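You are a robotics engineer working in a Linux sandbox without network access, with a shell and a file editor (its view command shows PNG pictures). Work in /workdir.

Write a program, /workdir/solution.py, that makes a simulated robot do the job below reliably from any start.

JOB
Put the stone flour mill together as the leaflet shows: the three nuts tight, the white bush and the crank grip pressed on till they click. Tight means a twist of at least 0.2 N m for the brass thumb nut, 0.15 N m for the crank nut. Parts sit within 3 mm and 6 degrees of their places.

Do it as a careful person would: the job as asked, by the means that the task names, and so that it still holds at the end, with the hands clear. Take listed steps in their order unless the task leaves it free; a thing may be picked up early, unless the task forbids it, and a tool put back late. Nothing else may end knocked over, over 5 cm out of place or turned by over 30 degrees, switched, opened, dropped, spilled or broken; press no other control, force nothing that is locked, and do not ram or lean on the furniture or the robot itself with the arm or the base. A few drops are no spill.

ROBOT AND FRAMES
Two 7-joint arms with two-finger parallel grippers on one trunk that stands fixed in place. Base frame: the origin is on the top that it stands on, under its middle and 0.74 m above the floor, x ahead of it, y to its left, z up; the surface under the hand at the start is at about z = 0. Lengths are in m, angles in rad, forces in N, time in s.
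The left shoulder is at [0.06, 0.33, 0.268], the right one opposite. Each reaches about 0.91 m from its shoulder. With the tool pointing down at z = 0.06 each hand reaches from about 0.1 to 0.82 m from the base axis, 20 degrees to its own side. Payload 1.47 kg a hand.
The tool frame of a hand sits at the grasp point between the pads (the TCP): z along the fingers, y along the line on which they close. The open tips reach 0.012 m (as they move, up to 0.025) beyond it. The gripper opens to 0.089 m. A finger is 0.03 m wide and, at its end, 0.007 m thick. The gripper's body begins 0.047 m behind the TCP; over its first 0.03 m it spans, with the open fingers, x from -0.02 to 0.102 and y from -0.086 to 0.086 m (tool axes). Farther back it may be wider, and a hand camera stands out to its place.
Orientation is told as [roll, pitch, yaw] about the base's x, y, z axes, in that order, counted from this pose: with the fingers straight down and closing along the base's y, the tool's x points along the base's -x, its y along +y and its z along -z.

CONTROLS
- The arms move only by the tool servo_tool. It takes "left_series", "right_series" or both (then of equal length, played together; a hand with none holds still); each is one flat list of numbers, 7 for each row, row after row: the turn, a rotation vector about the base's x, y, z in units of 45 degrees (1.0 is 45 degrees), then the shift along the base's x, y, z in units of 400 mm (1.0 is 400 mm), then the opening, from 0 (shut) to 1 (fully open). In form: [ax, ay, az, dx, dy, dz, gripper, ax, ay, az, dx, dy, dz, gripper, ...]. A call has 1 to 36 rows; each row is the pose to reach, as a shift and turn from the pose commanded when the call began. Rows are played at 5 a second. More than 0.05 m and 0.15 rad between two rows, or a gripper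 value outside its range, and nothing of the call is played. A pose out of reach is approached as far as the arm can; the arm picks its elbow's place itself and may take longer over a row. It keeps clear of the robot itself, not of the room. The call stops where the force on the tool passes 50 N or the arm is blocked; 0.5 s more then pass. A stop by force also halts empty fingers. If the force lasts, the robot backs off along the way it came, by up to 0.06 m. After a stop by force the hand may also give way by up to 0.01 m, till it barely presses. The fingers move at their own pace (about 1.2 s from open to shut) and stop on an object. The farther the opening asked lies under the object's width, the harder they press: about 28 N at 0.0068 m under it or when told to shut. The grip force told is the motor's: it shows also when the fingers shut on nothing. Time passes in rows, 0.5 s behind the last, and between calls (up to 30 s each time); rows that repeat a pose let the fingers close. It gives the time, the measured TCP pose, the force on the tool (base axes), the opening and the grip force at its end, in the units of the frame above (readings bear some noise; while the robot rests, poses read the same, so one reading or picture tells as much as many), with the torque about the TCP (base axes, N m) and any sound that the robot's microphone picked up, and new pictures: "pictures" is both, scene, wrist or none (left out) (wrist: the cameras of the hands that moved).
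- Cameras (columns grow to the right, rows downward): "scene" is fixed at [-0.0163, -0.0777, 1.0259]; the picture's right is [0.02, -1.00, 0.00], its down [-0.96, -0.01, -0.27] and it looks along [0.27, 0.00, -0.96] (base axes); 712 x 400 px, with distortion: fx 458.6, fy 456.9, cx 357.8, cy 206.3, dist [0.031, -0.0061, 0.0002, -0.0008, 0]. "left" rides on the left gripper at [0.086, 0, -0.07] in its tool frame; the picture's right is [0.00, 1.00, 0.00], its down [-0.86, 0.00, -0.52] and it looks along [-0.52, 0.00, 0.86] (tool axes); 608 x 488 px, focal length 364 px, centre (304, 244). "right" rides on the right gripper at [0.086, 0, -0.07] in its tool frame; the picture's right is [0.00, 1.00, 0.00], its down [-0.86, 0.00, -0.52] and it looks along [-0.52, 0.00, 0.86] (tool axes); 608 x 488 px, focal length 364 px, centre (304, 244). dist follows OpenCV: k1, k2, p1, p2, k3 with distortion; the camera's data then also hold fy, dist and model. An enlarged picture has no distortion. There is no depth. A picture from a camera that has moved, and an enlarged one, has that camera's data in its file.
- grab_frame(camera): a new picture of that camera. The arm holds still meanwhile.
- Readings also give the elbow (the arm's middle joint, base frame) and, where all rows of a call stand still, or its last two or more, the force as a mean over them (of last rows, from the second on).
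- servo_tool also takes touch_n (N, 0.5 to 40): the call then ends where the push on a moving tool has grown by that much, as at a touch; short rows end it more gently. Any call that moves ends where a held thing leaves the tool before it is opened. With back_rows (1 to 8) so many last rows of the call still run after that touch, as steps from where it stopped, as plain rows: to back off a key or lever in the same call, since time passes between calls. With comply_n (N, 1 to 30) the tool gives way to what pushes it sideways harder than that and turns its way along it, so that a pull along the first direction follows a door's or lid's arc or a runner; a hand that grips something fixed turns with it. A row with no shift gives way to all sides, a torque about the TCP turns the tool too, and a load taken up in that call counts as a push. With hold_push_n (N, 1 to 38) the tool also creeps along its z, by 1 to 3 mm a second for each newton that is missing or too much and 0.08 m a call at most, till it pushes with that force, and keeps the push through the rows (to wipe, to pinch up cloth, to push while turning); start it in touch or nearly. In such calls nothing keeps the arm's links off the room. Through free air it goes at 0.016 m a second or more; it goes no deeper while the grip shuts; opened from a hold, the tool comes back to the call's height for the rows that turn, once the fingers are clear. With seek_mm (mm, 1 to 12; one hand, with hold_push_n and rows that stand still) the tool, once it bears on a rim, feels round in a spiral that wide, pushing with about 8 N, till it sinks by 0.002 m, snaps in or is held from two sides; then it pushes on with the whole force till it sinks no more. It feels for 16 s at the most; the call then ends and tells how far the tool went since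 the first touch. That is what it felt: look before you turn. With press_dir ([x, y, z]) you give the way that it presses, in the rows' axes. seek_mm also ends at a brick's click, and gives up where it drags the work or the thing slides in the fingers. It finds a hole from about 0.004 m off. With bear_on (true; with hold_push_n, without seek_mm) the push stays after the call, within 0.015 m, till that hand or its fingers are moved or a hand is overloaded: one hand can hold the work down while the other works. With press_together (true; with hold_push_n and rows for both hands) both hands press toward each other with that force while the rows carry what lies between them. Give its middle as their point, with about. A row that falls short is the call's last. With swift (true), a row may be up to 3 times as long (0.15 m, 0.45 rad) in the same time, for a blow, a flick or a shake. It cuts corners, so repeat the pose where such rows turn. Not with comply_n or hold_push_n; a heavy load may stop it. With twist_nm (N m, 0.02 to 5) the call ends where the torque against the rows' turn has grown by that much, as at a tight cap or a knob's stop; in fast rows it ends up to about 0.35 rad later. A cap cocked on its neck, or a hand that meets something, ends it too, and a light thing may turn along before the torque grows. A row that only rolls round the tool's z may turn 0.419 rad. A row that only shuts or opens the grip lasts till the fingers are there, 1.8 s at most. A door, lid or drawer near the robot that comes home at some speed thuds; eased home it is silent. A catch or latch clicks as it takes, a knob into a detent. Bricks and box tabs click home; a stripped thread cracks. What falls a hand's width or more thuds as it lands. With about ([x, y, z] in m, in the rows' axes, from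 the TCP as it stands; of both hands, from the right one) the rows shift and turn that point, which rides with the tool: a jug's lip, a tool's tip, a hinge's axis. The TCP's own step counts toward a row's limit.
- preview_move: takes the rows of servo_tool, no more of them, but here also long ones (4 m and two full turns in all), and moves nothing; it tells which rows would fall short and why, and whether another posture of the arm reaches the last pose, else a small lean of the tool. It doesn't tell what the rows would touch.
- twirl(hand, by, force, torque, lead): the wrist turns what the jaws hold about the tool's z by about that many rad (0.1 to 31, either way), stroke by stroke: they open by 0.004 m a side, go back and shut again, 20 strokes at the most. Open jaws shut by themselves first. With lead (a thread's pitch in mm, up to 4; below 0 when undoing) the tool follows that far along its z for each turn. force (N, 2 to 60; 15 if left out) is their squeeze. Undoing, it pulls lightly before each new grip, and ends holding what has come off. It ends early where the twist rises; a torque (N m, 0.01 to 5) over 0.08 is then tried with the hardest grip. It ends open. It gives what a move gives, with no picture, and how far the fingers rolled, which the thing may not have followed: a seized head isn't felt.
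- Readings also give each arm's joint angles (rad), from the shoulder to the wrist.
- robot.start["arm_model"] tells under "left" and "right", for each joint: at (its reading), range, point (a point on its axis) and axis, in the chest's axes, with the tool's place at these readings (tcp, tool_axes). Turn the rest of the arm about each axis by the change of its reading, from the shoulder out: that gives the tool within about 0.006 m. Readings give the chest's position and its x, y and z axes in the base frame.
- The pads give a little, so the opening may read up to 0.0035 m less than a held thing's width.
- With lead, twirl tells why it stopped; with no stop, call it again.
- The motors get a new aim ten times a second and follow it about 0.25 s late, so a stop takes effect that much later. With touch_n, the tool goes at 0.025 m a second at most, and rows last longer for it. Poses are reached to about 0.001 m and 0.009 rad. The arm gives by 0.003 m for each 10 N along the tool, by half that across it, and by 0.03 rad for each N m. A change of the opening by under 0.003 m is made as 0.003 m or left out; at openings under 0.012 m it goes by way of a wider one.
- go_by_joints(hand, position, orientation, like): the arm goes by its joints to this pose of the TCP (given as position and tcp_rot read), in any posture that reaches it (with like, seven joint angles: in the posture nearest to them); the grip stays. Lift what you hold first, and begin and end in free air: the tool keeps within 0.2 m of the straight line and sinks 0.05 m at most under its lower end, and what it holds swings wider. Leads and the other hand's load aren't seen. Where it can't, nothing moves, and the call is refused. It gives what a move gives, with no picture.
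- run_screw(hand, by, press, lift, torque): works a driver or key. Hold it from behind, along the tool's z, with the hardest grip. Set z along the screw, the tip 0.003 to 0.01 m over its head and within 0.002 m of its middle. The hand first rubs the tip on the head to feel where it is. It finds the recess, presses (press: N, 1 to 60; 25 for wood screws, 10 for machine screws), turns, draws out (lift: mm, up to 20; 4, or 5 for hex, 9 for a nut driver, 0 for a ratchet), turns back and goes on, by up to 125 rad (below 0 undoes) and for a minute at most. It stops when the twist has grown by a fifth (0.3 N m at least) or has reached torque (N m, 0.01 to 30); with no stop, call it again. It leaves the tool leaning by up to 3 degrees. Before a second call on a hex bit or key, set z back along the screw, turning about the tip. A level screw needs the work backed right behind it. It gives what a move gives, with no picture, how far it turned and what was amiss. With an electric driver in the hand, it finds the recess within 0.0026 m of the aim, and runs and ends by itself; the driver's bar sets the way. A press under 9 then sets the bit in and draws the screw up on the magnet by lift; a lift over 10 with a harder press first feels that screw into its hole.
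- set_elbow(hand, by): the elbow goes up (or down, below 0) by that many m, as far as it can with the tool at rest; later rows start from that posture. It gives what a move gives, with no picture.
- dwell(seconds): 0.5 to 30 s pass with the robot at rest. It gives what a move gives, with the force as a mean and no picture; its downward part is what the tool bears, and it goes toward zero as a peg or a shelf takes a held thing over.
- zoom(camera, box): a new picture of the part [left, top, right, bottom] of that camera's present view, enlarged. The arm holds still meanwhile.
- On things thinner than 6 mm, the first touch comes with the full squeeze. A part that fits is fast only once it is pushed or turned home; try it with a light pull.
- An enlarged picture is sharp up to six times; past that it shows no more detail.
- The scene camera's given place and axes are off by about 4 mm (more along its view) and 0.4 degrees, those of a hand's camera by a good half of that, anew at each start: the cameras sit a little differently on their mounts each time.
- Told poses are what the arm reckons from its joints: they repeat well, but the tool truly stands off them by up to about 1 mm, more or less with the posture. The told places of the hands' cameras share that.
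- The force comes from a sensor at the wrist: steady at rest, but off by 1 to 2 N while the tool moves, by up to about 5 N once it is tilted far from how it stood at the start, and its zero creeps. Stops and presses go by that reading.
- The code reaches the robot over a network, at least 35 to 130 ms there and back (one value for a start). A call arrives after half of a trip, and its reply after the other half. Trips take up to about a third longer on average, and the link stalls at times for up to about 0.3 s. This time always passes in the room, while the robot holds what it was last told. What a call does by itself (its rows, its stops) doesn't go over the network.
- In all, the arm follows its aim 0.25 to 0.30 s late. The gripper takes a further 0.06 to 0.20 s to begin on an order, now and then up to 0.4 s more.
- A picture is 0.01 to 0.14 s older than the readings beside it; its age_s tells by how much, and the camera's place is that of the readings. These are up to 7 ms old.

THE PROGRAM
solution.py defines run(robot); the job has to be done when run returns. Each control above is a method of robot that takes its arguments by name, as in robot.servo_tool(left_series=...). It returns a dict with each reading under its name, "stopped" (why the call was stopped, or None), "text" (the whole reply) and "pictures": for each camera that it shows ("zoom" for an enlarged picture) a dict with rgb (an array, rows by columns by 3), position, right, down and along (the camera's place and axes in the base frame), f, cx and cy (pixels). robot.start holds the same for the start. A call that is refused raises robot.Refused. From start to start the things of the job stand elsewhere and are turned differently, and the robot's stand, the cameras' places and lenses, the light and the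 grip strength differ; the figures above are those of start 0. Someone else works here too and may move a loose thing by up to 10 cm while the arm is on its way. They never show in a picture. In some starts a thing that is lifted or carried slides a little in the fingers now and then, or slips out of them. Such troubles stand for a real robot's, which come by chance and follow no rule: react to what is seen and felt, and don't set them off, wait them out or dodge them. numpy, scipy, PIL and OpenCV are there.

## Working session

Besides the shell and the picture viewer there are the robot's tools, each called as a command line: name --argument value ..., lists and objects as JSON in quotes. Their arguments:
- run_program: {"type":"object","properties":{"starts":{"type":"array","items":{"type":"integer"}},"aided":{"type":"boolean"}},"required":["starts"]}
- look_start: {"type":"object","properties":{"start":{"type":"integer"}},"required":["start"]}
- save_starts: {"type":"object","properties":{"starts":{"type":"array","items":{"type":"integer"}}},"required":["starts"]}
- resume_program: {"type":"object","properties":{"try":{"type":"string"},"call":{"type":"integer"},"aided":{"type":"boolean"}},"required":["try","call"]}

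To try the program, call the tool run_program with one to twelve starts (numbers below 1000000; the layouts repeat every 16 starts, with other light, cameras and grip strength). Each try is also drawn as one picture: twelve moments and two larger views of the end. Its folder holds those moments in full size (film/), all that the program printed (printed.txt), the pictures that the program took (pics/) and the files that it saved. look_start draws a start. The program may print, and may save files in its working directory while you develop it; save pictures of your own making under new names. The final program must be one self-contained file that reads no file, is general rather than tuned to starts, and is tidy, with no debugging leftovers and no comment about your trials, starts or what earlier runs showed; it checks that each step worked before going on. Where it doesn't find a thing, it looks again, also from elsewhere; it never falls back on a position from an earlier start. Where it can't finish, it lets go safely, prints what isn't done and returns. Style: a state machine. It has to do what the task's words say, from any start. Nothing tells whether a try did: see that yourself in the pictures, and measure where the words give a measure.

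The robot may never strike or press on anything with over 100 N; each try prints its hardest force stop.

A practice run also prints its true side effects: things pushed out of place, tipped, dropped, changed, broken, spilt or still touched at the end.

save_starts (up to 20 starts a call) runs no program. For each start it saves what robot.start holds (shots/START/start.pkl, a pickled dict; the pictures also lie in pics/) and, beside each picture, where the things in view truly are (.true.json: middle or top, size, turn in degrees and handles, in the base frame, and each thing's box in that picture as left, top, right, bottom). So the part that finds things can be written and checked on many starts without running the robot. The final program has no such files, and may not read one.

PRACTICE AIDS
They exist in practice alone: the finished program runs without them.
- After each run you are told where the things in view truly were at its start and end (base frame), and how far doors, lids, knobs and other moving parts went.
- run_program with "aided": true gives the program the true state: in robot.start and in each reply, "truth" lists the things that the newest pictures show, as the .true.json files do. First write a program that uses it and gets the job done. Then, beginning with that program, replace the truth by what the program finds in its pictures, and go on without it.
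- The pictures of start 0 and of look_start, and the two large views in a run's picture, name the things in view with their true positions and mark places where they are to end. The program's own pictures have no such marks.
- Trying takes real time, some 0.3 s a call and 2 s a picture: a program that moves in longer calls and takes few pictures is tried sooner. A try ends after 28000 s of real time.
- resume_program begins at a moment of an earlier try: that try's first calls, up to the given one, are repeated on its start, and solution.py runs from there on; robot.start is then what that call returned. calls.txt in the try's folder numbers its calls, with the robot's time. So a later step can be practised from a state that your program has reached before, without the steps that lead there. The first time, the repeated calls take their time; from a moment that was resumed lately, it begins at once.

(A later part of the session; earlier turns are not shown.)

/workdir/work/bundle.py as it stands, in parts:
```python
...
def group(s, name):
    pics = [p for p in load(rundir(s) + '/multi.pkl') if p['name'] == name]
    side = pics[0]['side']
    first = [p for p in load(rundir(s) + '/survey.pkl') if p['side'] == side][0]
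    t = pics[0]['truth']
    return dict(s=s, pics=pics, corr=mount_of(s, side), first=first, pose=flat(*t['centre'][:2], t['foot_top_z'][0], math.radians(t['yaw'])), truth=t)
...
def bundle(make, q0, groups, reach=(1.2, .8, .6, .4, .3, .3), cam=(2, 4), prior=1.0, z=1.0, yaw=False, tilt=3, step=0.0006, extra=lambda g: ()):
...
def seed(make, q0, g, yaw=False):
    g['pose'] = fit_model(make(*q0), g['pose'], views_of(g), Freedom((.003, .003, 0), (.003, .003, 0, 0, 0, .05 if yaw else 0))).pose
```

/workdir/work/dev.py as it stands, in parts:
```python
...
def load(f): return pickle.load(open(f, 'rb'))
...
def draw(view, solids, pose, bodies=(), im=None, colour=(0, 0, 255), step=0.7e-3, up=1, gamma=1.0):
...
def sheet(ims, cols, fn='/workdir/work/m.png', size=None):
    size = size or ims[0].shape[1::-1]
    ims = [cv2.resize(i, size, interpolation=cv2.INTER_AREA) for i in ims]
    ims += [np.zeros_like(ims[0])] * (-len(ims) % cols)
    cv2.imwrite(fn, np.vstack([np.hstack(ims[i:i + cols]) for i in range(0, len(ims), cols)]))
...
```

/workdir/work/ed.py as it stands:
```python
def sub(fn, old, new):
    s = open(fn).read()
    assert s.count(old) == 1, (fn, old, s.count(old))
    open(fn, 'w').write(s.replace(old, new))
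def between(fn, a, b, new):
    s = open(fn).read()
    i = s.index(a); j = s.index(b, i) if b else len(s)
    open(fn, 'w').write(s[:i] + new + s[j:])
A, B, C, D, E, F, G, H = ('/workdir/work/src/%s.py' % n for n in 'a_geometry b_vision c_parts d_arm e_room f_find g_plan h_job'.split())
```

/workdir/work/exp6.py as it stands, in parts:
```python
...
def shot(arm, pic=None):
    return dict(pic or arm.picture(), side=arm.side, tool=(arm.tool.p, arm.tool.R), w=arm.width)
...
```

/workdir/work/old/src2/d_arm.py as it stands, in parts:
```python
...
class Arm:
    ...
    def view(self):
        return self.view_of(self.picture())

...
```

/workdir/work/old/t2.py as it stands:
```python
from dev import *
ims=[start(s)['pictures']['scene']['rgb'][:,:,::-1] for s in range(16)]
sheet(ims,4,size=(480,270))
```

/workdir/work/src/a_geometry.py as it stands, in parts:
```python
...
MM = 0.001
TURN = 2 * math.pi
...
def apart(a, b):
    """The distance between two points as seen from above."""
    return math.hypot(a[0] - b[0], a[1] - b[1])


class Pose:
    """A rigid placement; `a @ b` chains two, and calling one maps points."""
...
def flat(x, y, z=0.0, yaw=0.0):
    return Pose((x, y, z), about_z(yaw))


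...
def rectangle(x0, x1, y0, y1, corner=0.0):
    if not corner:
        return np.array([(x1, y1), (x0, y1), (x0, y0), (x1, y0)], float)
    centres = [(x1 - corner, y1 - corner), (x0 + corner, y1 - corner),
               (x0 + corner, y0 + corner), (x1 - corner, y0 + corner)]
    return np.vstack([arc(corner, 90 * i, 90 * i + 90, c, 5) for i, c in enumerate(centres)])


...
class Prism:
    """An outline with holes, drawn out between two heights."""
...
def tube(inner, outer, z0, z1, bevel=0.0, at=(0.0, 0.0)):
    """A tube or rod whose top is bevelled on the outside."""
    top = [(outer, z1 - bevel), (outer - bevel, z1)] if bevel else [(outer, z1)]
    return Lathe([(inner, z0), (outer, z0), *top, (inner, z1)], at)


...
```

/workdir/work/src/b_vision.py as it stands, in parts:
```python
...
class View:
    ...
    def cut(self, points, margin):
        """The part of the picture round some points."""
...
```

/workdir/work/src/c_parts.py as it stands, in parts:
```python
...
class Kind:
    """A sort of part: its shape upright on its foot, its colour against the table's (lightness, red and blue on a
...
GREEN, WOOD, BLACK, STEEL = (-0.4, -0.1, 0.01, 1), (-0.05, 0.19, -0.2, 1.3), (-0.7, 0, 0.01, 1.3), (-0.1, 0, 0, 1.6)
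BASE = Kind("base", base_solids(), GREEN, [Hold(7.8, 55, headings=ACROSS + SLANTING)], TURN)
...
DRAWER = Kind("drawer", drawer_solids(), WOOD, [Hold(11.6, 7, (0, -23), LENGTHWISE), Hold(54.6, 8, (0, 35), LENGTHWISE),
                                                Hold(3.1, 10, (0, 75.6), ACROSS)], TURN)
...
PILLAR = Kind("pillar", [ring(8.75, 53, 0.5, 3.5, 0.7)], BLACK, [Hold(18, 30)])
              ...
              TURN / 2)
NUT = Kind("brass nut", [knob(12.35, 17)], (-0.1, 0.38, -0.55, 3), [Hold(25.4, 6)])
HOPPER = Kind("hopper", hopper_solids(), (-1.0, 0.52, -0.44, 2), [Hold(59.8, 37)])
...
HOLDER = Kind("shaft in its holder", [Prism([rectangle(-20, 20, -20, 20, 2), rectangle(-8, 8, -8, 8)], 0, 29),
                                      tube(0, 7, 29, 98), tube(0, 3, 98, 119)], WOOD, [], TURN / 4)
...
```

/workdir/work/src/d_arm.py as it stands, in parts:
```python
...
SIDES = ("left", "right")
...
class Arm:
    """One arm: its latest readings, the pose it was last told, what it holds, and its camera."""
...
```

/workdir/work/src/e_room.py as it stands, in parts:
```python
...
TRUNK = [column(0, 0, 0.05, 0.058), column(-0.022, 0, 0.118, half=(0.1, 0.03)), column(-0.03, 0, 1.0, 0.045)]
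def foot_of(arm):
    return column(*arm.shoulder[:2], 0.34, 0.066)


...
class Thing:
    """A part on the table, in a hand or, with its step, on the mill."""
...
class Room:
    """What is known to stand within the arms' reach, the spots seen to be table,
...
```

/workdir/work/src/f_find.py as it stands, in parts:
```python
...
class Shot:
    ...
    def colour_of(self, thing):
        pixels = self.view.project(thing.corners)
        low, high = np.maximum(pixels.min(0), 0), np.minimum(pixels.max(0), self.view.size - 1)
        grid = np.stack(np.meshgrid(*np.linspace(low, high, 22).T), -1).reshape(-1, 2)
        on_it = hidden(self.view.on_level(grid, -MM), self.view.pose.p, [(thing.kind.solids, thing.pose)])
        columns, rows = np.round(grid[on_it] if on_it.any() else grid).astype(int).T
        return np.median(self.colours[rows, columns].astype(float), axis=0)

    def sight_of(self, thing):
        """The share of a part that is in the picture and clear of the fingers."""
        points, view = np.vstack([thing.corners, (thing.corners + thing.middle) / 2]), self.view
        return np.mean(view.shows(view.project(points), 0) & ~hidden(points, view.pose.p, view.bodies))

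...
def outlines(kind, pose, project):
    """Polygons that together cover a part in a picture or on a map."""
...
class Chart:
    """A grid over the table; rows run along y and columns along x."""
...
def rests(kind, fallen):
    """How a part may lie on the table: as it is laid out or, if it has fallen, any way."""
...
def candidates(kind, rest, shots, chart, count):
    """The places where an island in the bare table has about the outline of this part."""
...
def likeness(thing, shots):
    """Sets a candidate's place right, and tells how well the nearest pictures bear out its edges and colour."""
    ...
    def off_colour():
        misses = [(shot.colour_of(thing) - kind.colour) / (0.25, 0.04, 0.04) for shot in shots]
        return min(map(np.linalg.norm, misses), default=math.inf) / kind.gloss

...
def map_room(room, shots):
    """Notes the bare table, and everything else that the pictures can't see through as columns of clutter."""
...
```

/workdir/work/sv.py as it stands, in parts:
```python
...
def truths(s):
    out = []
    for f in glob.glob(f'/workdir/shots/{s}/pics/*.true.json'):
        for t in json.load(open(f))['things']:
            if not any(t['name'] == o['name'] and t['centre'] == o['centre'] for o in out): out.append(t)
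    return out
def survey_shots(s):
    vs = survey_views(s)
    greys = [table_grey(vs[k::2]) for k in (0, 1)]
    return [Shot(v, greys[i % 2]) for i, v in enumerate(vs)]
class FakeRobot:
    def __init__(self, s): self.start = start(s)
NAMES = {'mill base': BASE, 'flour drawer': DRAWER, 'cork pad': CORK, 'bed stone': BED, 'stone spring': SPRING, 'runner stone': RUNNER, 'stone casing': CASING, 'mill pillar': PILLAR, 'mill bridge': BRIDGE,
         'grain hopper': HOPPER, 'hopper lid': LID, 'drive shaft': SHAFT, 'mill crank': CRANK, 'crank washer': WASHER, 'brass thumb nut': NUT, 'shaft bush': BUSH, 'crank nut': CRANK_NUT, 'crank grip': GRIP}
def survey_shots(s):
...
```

View /workdir/work/m.png

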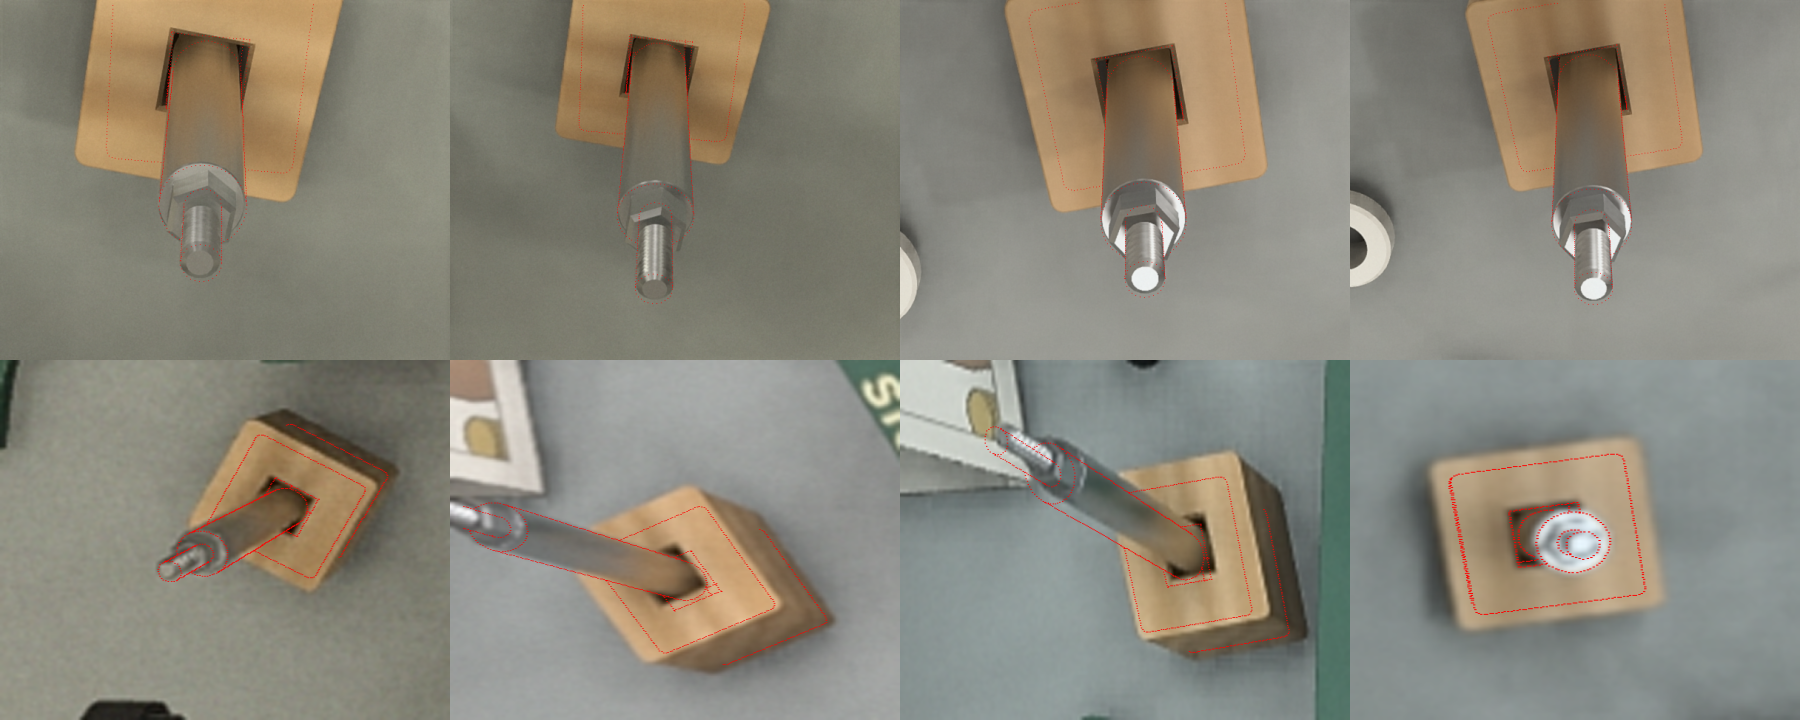

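```bash
cd /workdir/work; cat > t3.py <<'EOF'
from sv import *
from bundle import *
gs = [group(s, 'drive shaft') for s in (10, 15)]
def make(a, h, b): return [Prism([rectangle(-a, a, -a, a, 2), rectangle(-b, b, -b, b)], 0, h), tube(0, 7, h, 98)]
for g in gs:
    t = g['truth']; g['pose'] = flat(*t['centre'][:2], 0, math.radians(t['yaw']))
for h in (30, 34):
    for g in gs: seed(make, (24, h, 8), g, True)
    print(bundle(make, (24, h, 8), gs, reach=(2, 1.5, 1.2, .8, .6, .4, .3), yaw=True, z=0.3, prior=3))
EOF
python3 t3.py
```

```text
(array([24.007, 30.951,  7.735]), 0.10283454594164299)
(array([23.883, 31.959,  8.04 ]), 0.12116304269797676)
```

```bash
cd /workdir/work; python3 - <<'EOF'
from ed import *
between(C, 'HOLDER = Kind', '\n\n\nclass State', '''HOLDER = Kind("shaft in its holder", [Prism([rectangle(-24, 24, -24, 24, 2), rectangle(-8, 8, -8, 8)], 0, 31.5),
                                      tube(0, 7, 31.5, 98), tube(0, 3, 98, 119.7)], WOOD, [], TURN / 4)''')
between(C, '        self.colour, self.gloss', '        self.low = np.min', '''        self.colour, gloss = np.array(colour[:3]), colour[3]
        self.shades = np.array([0.2 * gloss, *(0.025 + 0.1 * gloss * np.abs(self.colour[1:]))])
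''')
between(F, '    def off_colour():', '    if off_colour() > 4', '''    def off_colour():
        misses = [np.linalg.norm((shot.colour_of(thing) - kind.colour) / kind.shades) for shot in shots]
        return np.percentile(misses, 25) if shots else math.inf

''')
EOF
python3 t2.py 0,1,2,3,4,5,6,7 > a.txt & python3 t2.py 8,9,10,11,12,13,14,15 > b.txt; wait; cat a.txt b.txt | tr -s ' ' | awk '/^[0-9.]+s?$/ {printf "%s ", $0; next} {print}'
cat >> sv.py <<'EOF'
KINDS = {k.name: k for k in list(globals().values()) if isinstance(k, Kind)}
def room_of(s):
    rb = FakeRobot(s); room = Room([Arm(rb, side) for side in SIDES])
    room.things = [Thing(KINDS[n], Pose(p, R)) for n, p, R in load(f'/workdir/work/cache/found{s}.pkl')]
    map_room(room, survey_shots(s))
    return room
def plan_image(room, k=400, label=''):
    im = np.full((int(0.9 * k), int(1.7 * k), 3), 255, np.uint8)
    def px(p): p = np.asarray(p); return np.round(np.stack([(0.85 - p[..., 1]) * k, (0.85 - p[..., 0]) * k], -1)).astype(np.int32)
    for x, y, c, s, a, b, r, top in room.clutter + TRUNK + [foot_of(arm) for arm in room.arms]:
        g = int(220 - 200 * min(top / 0.3, 1))
        if a: cv2.fillPoly(im, [px([(x + c * u - s * v, y + s * u + c * v) for u, v in ((a + r, b + r), (-a - r, b + r), (-a - r, -b - r), (a + r, -b - r))])], (g, g, g))
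        else: cv2.circle(im, px((x, y)).tolist(), int(r * k), (g, g, g), -1)
    for t in room.things:
        for o in outlines(t.kind, t.pose, px): cv2.fillPoly(im, [o], (0, 160, 0) if t.kind is BASE else (0, 0, 220))
        cv2.putText(im, {'crank nut': 'CN', 'brass nut': 'N', 'crank grip': 'G'}.get(t.kind.name, t.kind.name[:3]), (px(t.middle) + (6, -4)).tolist(), 0, 0.35, (200, 0, 0), 1)
    cv2.putText(im, label, (5, im.shape[0] - 5), 0, 0.6, (0, 0, 0), 2)
    return im
EOF
python3 - <<'EOF'
from sv import *
ims = []
for s in range(16):
    room = room_of(s); ims.append(plan_image(room, 285, str(s))); print(len(room.clutter), end=' ')
sheet(ims, 4)
EOF
```

```text
0 18.5s {'shaft in its holder': 1}
 crank nut d nan score 1.04 shape 0.77 [0.75 0.22 1.1 2. ] rival 0.90 sh 0.76 [0.66 0.36 3.75 2. ] at [0.24 0.65]
1 17.3s {'drawer': 1, 'pillar': 1, 'shaft in its holder': 1}
2 16.5s {'shaft in its holder': 1}
3 16.6s {'shaft in its holder': 1}
 hopper d nan score 0.95 shape 0.69 [0.7 0.45 0.88 2. ]
4 17.4s {'shaft in its holder': 1}
5 16.6s {'shaft in its holder': 1}
6 16.0s {'shaft in its holder': 1}
 spring d 5 score 0.90 shape 0.98 [0.51 0.18 3.09 4. ] other washer 0.82
7 18.0s {'drawer': 1, 'shaft in its holder': 1}
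8 17.8s {'shaft in its holder': 1}
 drawer d 3 score 0.92 shape 0.67 [0.66 0.73 1.05 3. ]
9 16.1s {'drawer': 1, 'shaft in its holder': 1}
10 16.7s {'shaft in its holder': 1}
11 16.4s {'shaft in its holder': 1}
12 17.8s {'drawer': 1, 'shaft in its holder': 1}
13 16.3s {'drawer': 1, 'shaft in its holder': 1}
14 15.8s {'shaft in its holder': 1}
 crank nut d nan score 1.02 shape 0.88 [0.66 0.43 1.26 3. ] rival 0.93 sh 0.72 [0.73 0.35 3.89 2. ] at [0.24 0.6 ]
15 16.5s {'shaft in its holder': 1}
1078 1163 1065 791 974 920 602 782 835 908 1120 1155 885 901 750 1334 
```

View /workdir/work/m.png

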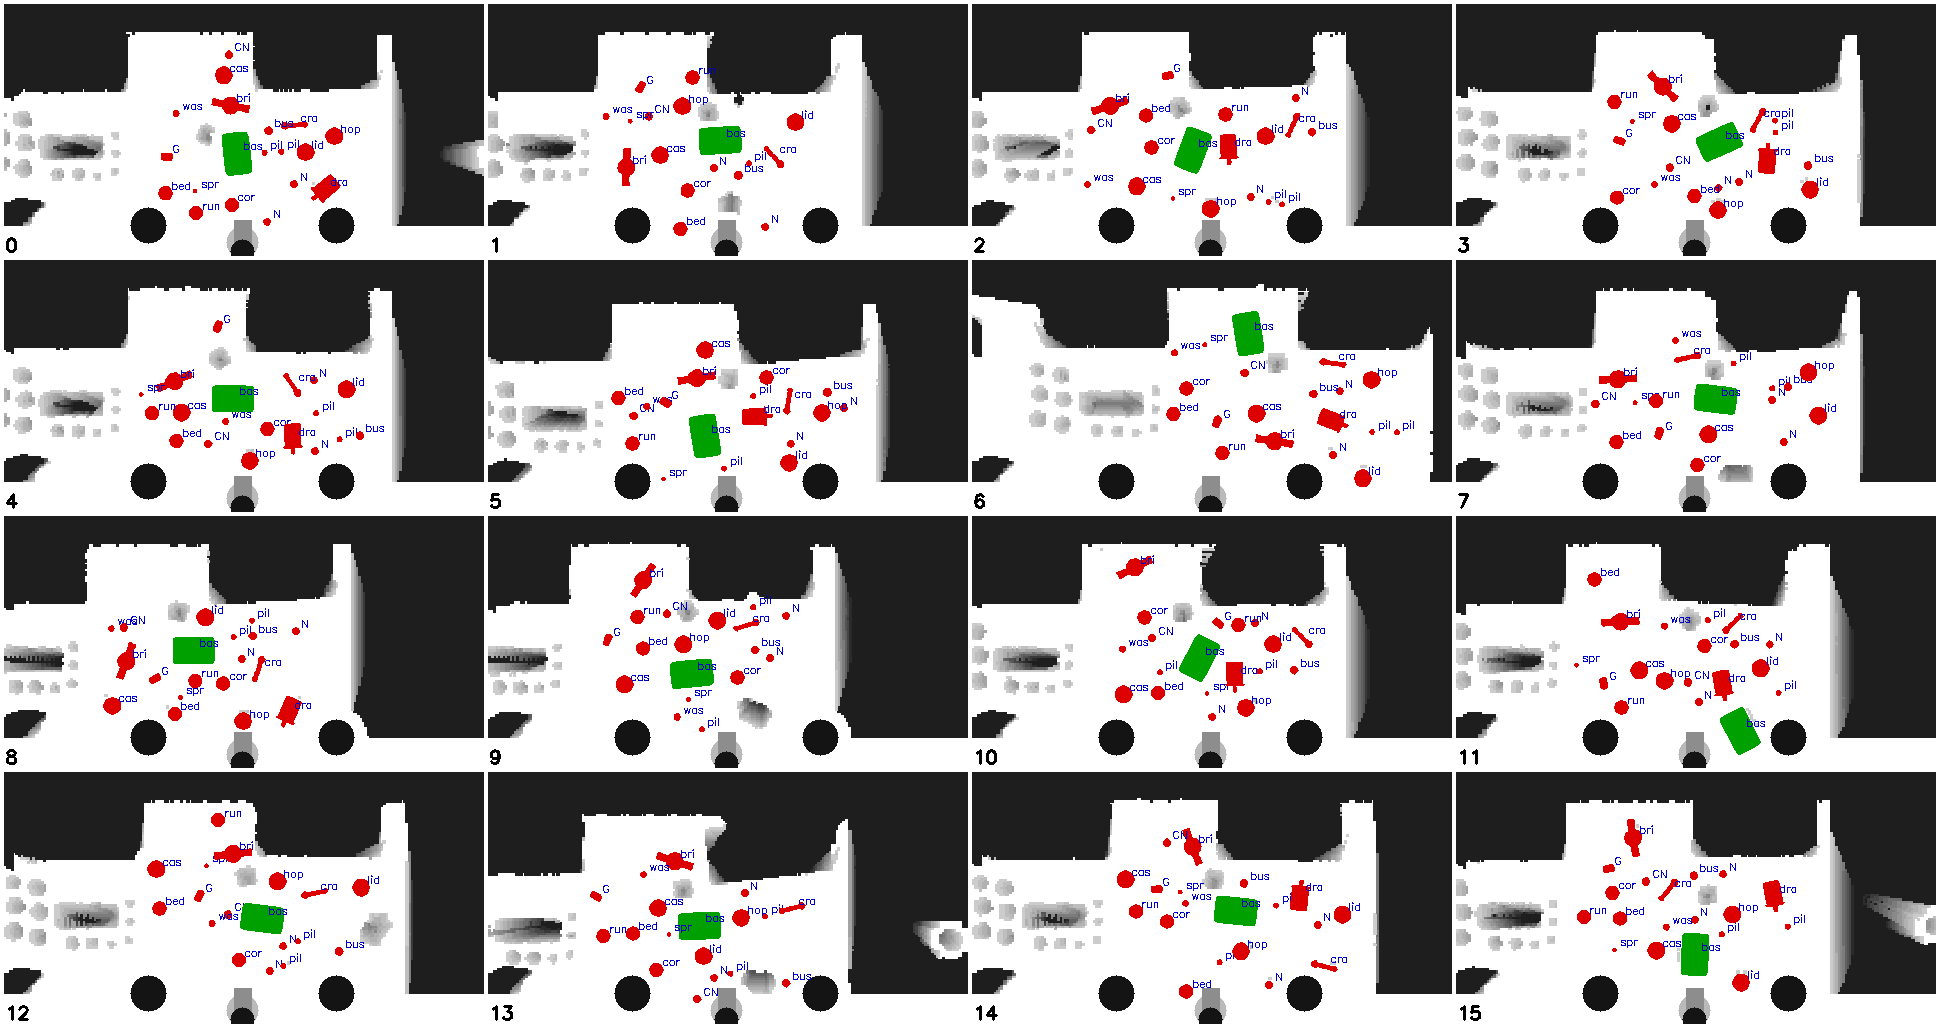

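```bash
cd /workdir/work; cat > t3.py <<'EOF'
from sv import *
ims = []
for s, name, kind in ((0, 'drive shaft', HOLDER), (3, 'drive shaft', HOLDER), (12, 'flour drawer', DRAWER), (9, 'flour drawer', DRAWER), (7, 'flour drawer', DRAWER), (1, 'mill pillar', PILLAR)):
    shots = survey_shots(s); t = max([t for t in truths(s) if t['name'] == name], key=lambda t: t['centre'][0])
    for shape, pose in candidates(kind, rests(kind, False)[0], shots, Chart(2 * MM), 20):
        th = Thing(kind, pose)
        if apart(th.middle, t['centre']) < 0.02:
            print(s, name, shape, (th.middle - t['centre']) / MM, np.degrees(pose.yaw), t['yaw'], likeness(th, shots), getattr(th, 'dbg', 0), [(round(sh.sight_of(th), 1), sh.colour_of(th).round(2)) for sh in shots if sh.sight_of(th) > 0.4])
            sh = max(shots, key=lambda sh: sh.sight_of(th)); ims.append(draw(sh.view.cut(th.corners, 0.02), kind.solids, th.pose, up=3))
sheet(ims, 6, size=(300, 300))
EOF
python3 t3.py
```

```text
3 drive shaft 0.5579037070274353 [-19.     3.    -2.15] 45.0 -64.0 0.21049414844523678 (0.327796234772979, np.float64(0.5949101359978555), np.float64(3.3651043163871117), 3) [(np.float64(1.0), array([-0.21,  0.2 , -0.21])), (np.float64(0.9), array([-0.23,  0.19, -0.2 ])), (np.float64(0.9), array([-0.18,  0.19, -0.21]))]
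12 flour drawer 0.6300069689750671 [-1.   9.  -0.7] 74.99999999999999 58.0 0.517862105139797 (0.5961963732861566, np.float64(0.7203354351200906), np.float64(2.0417134073179812), 4) [(np.float64(0.5), array([-0.34,  0.19, -0.2 ])), (np.float64(0.9), array([-0.13,  0.16, -0.16])), (np.float64(1.0), array([-0.21,  0.19, -0.19])), (np.float64(1.0), array([-0.24,  0.19, -0.2 ])), (np.float64(0.6), array([-0.73,  0.19, -0.2 ])), (np.float64(0.9), array([-0.46,  0.21, -0.22]))]
9 flour drawer 0.6199213862419128 [-2.  -3.  -0.7] 149.99999999999997 150.0 0.6593375475596077 (0.7408963585434174, np.float64(0.7256100297044328), np.float64(1.5779405491904819), 3) [(np.float64(0.9), array([-0.22,  0.2 , -0.21])), (np.float64(0.5), array([-0.38,  0.2 , -0.22])), (np.float64(1.0), array([-0.2 ,  0.18, -0.18]))]
1 mill pillar 0.608902633190155 [ 0.  -1.  -0.5] -0.0 -86.0 0.6654833975466554 (0.7402894135567403, np.float64(1.0339358544253443), np.float64(1.610781892314164), 4) [(np.float64(0.9), array([-1.07, -0.  ,  0.01])), (np.float64(1.0), array([-0.85, -0.  ,  0.01])), (np.float64(1.0), array([-1.  , -0.01,  0.01])), (np.float64(1.0), array([-1.01, -0.  ,  0.01]))]
```

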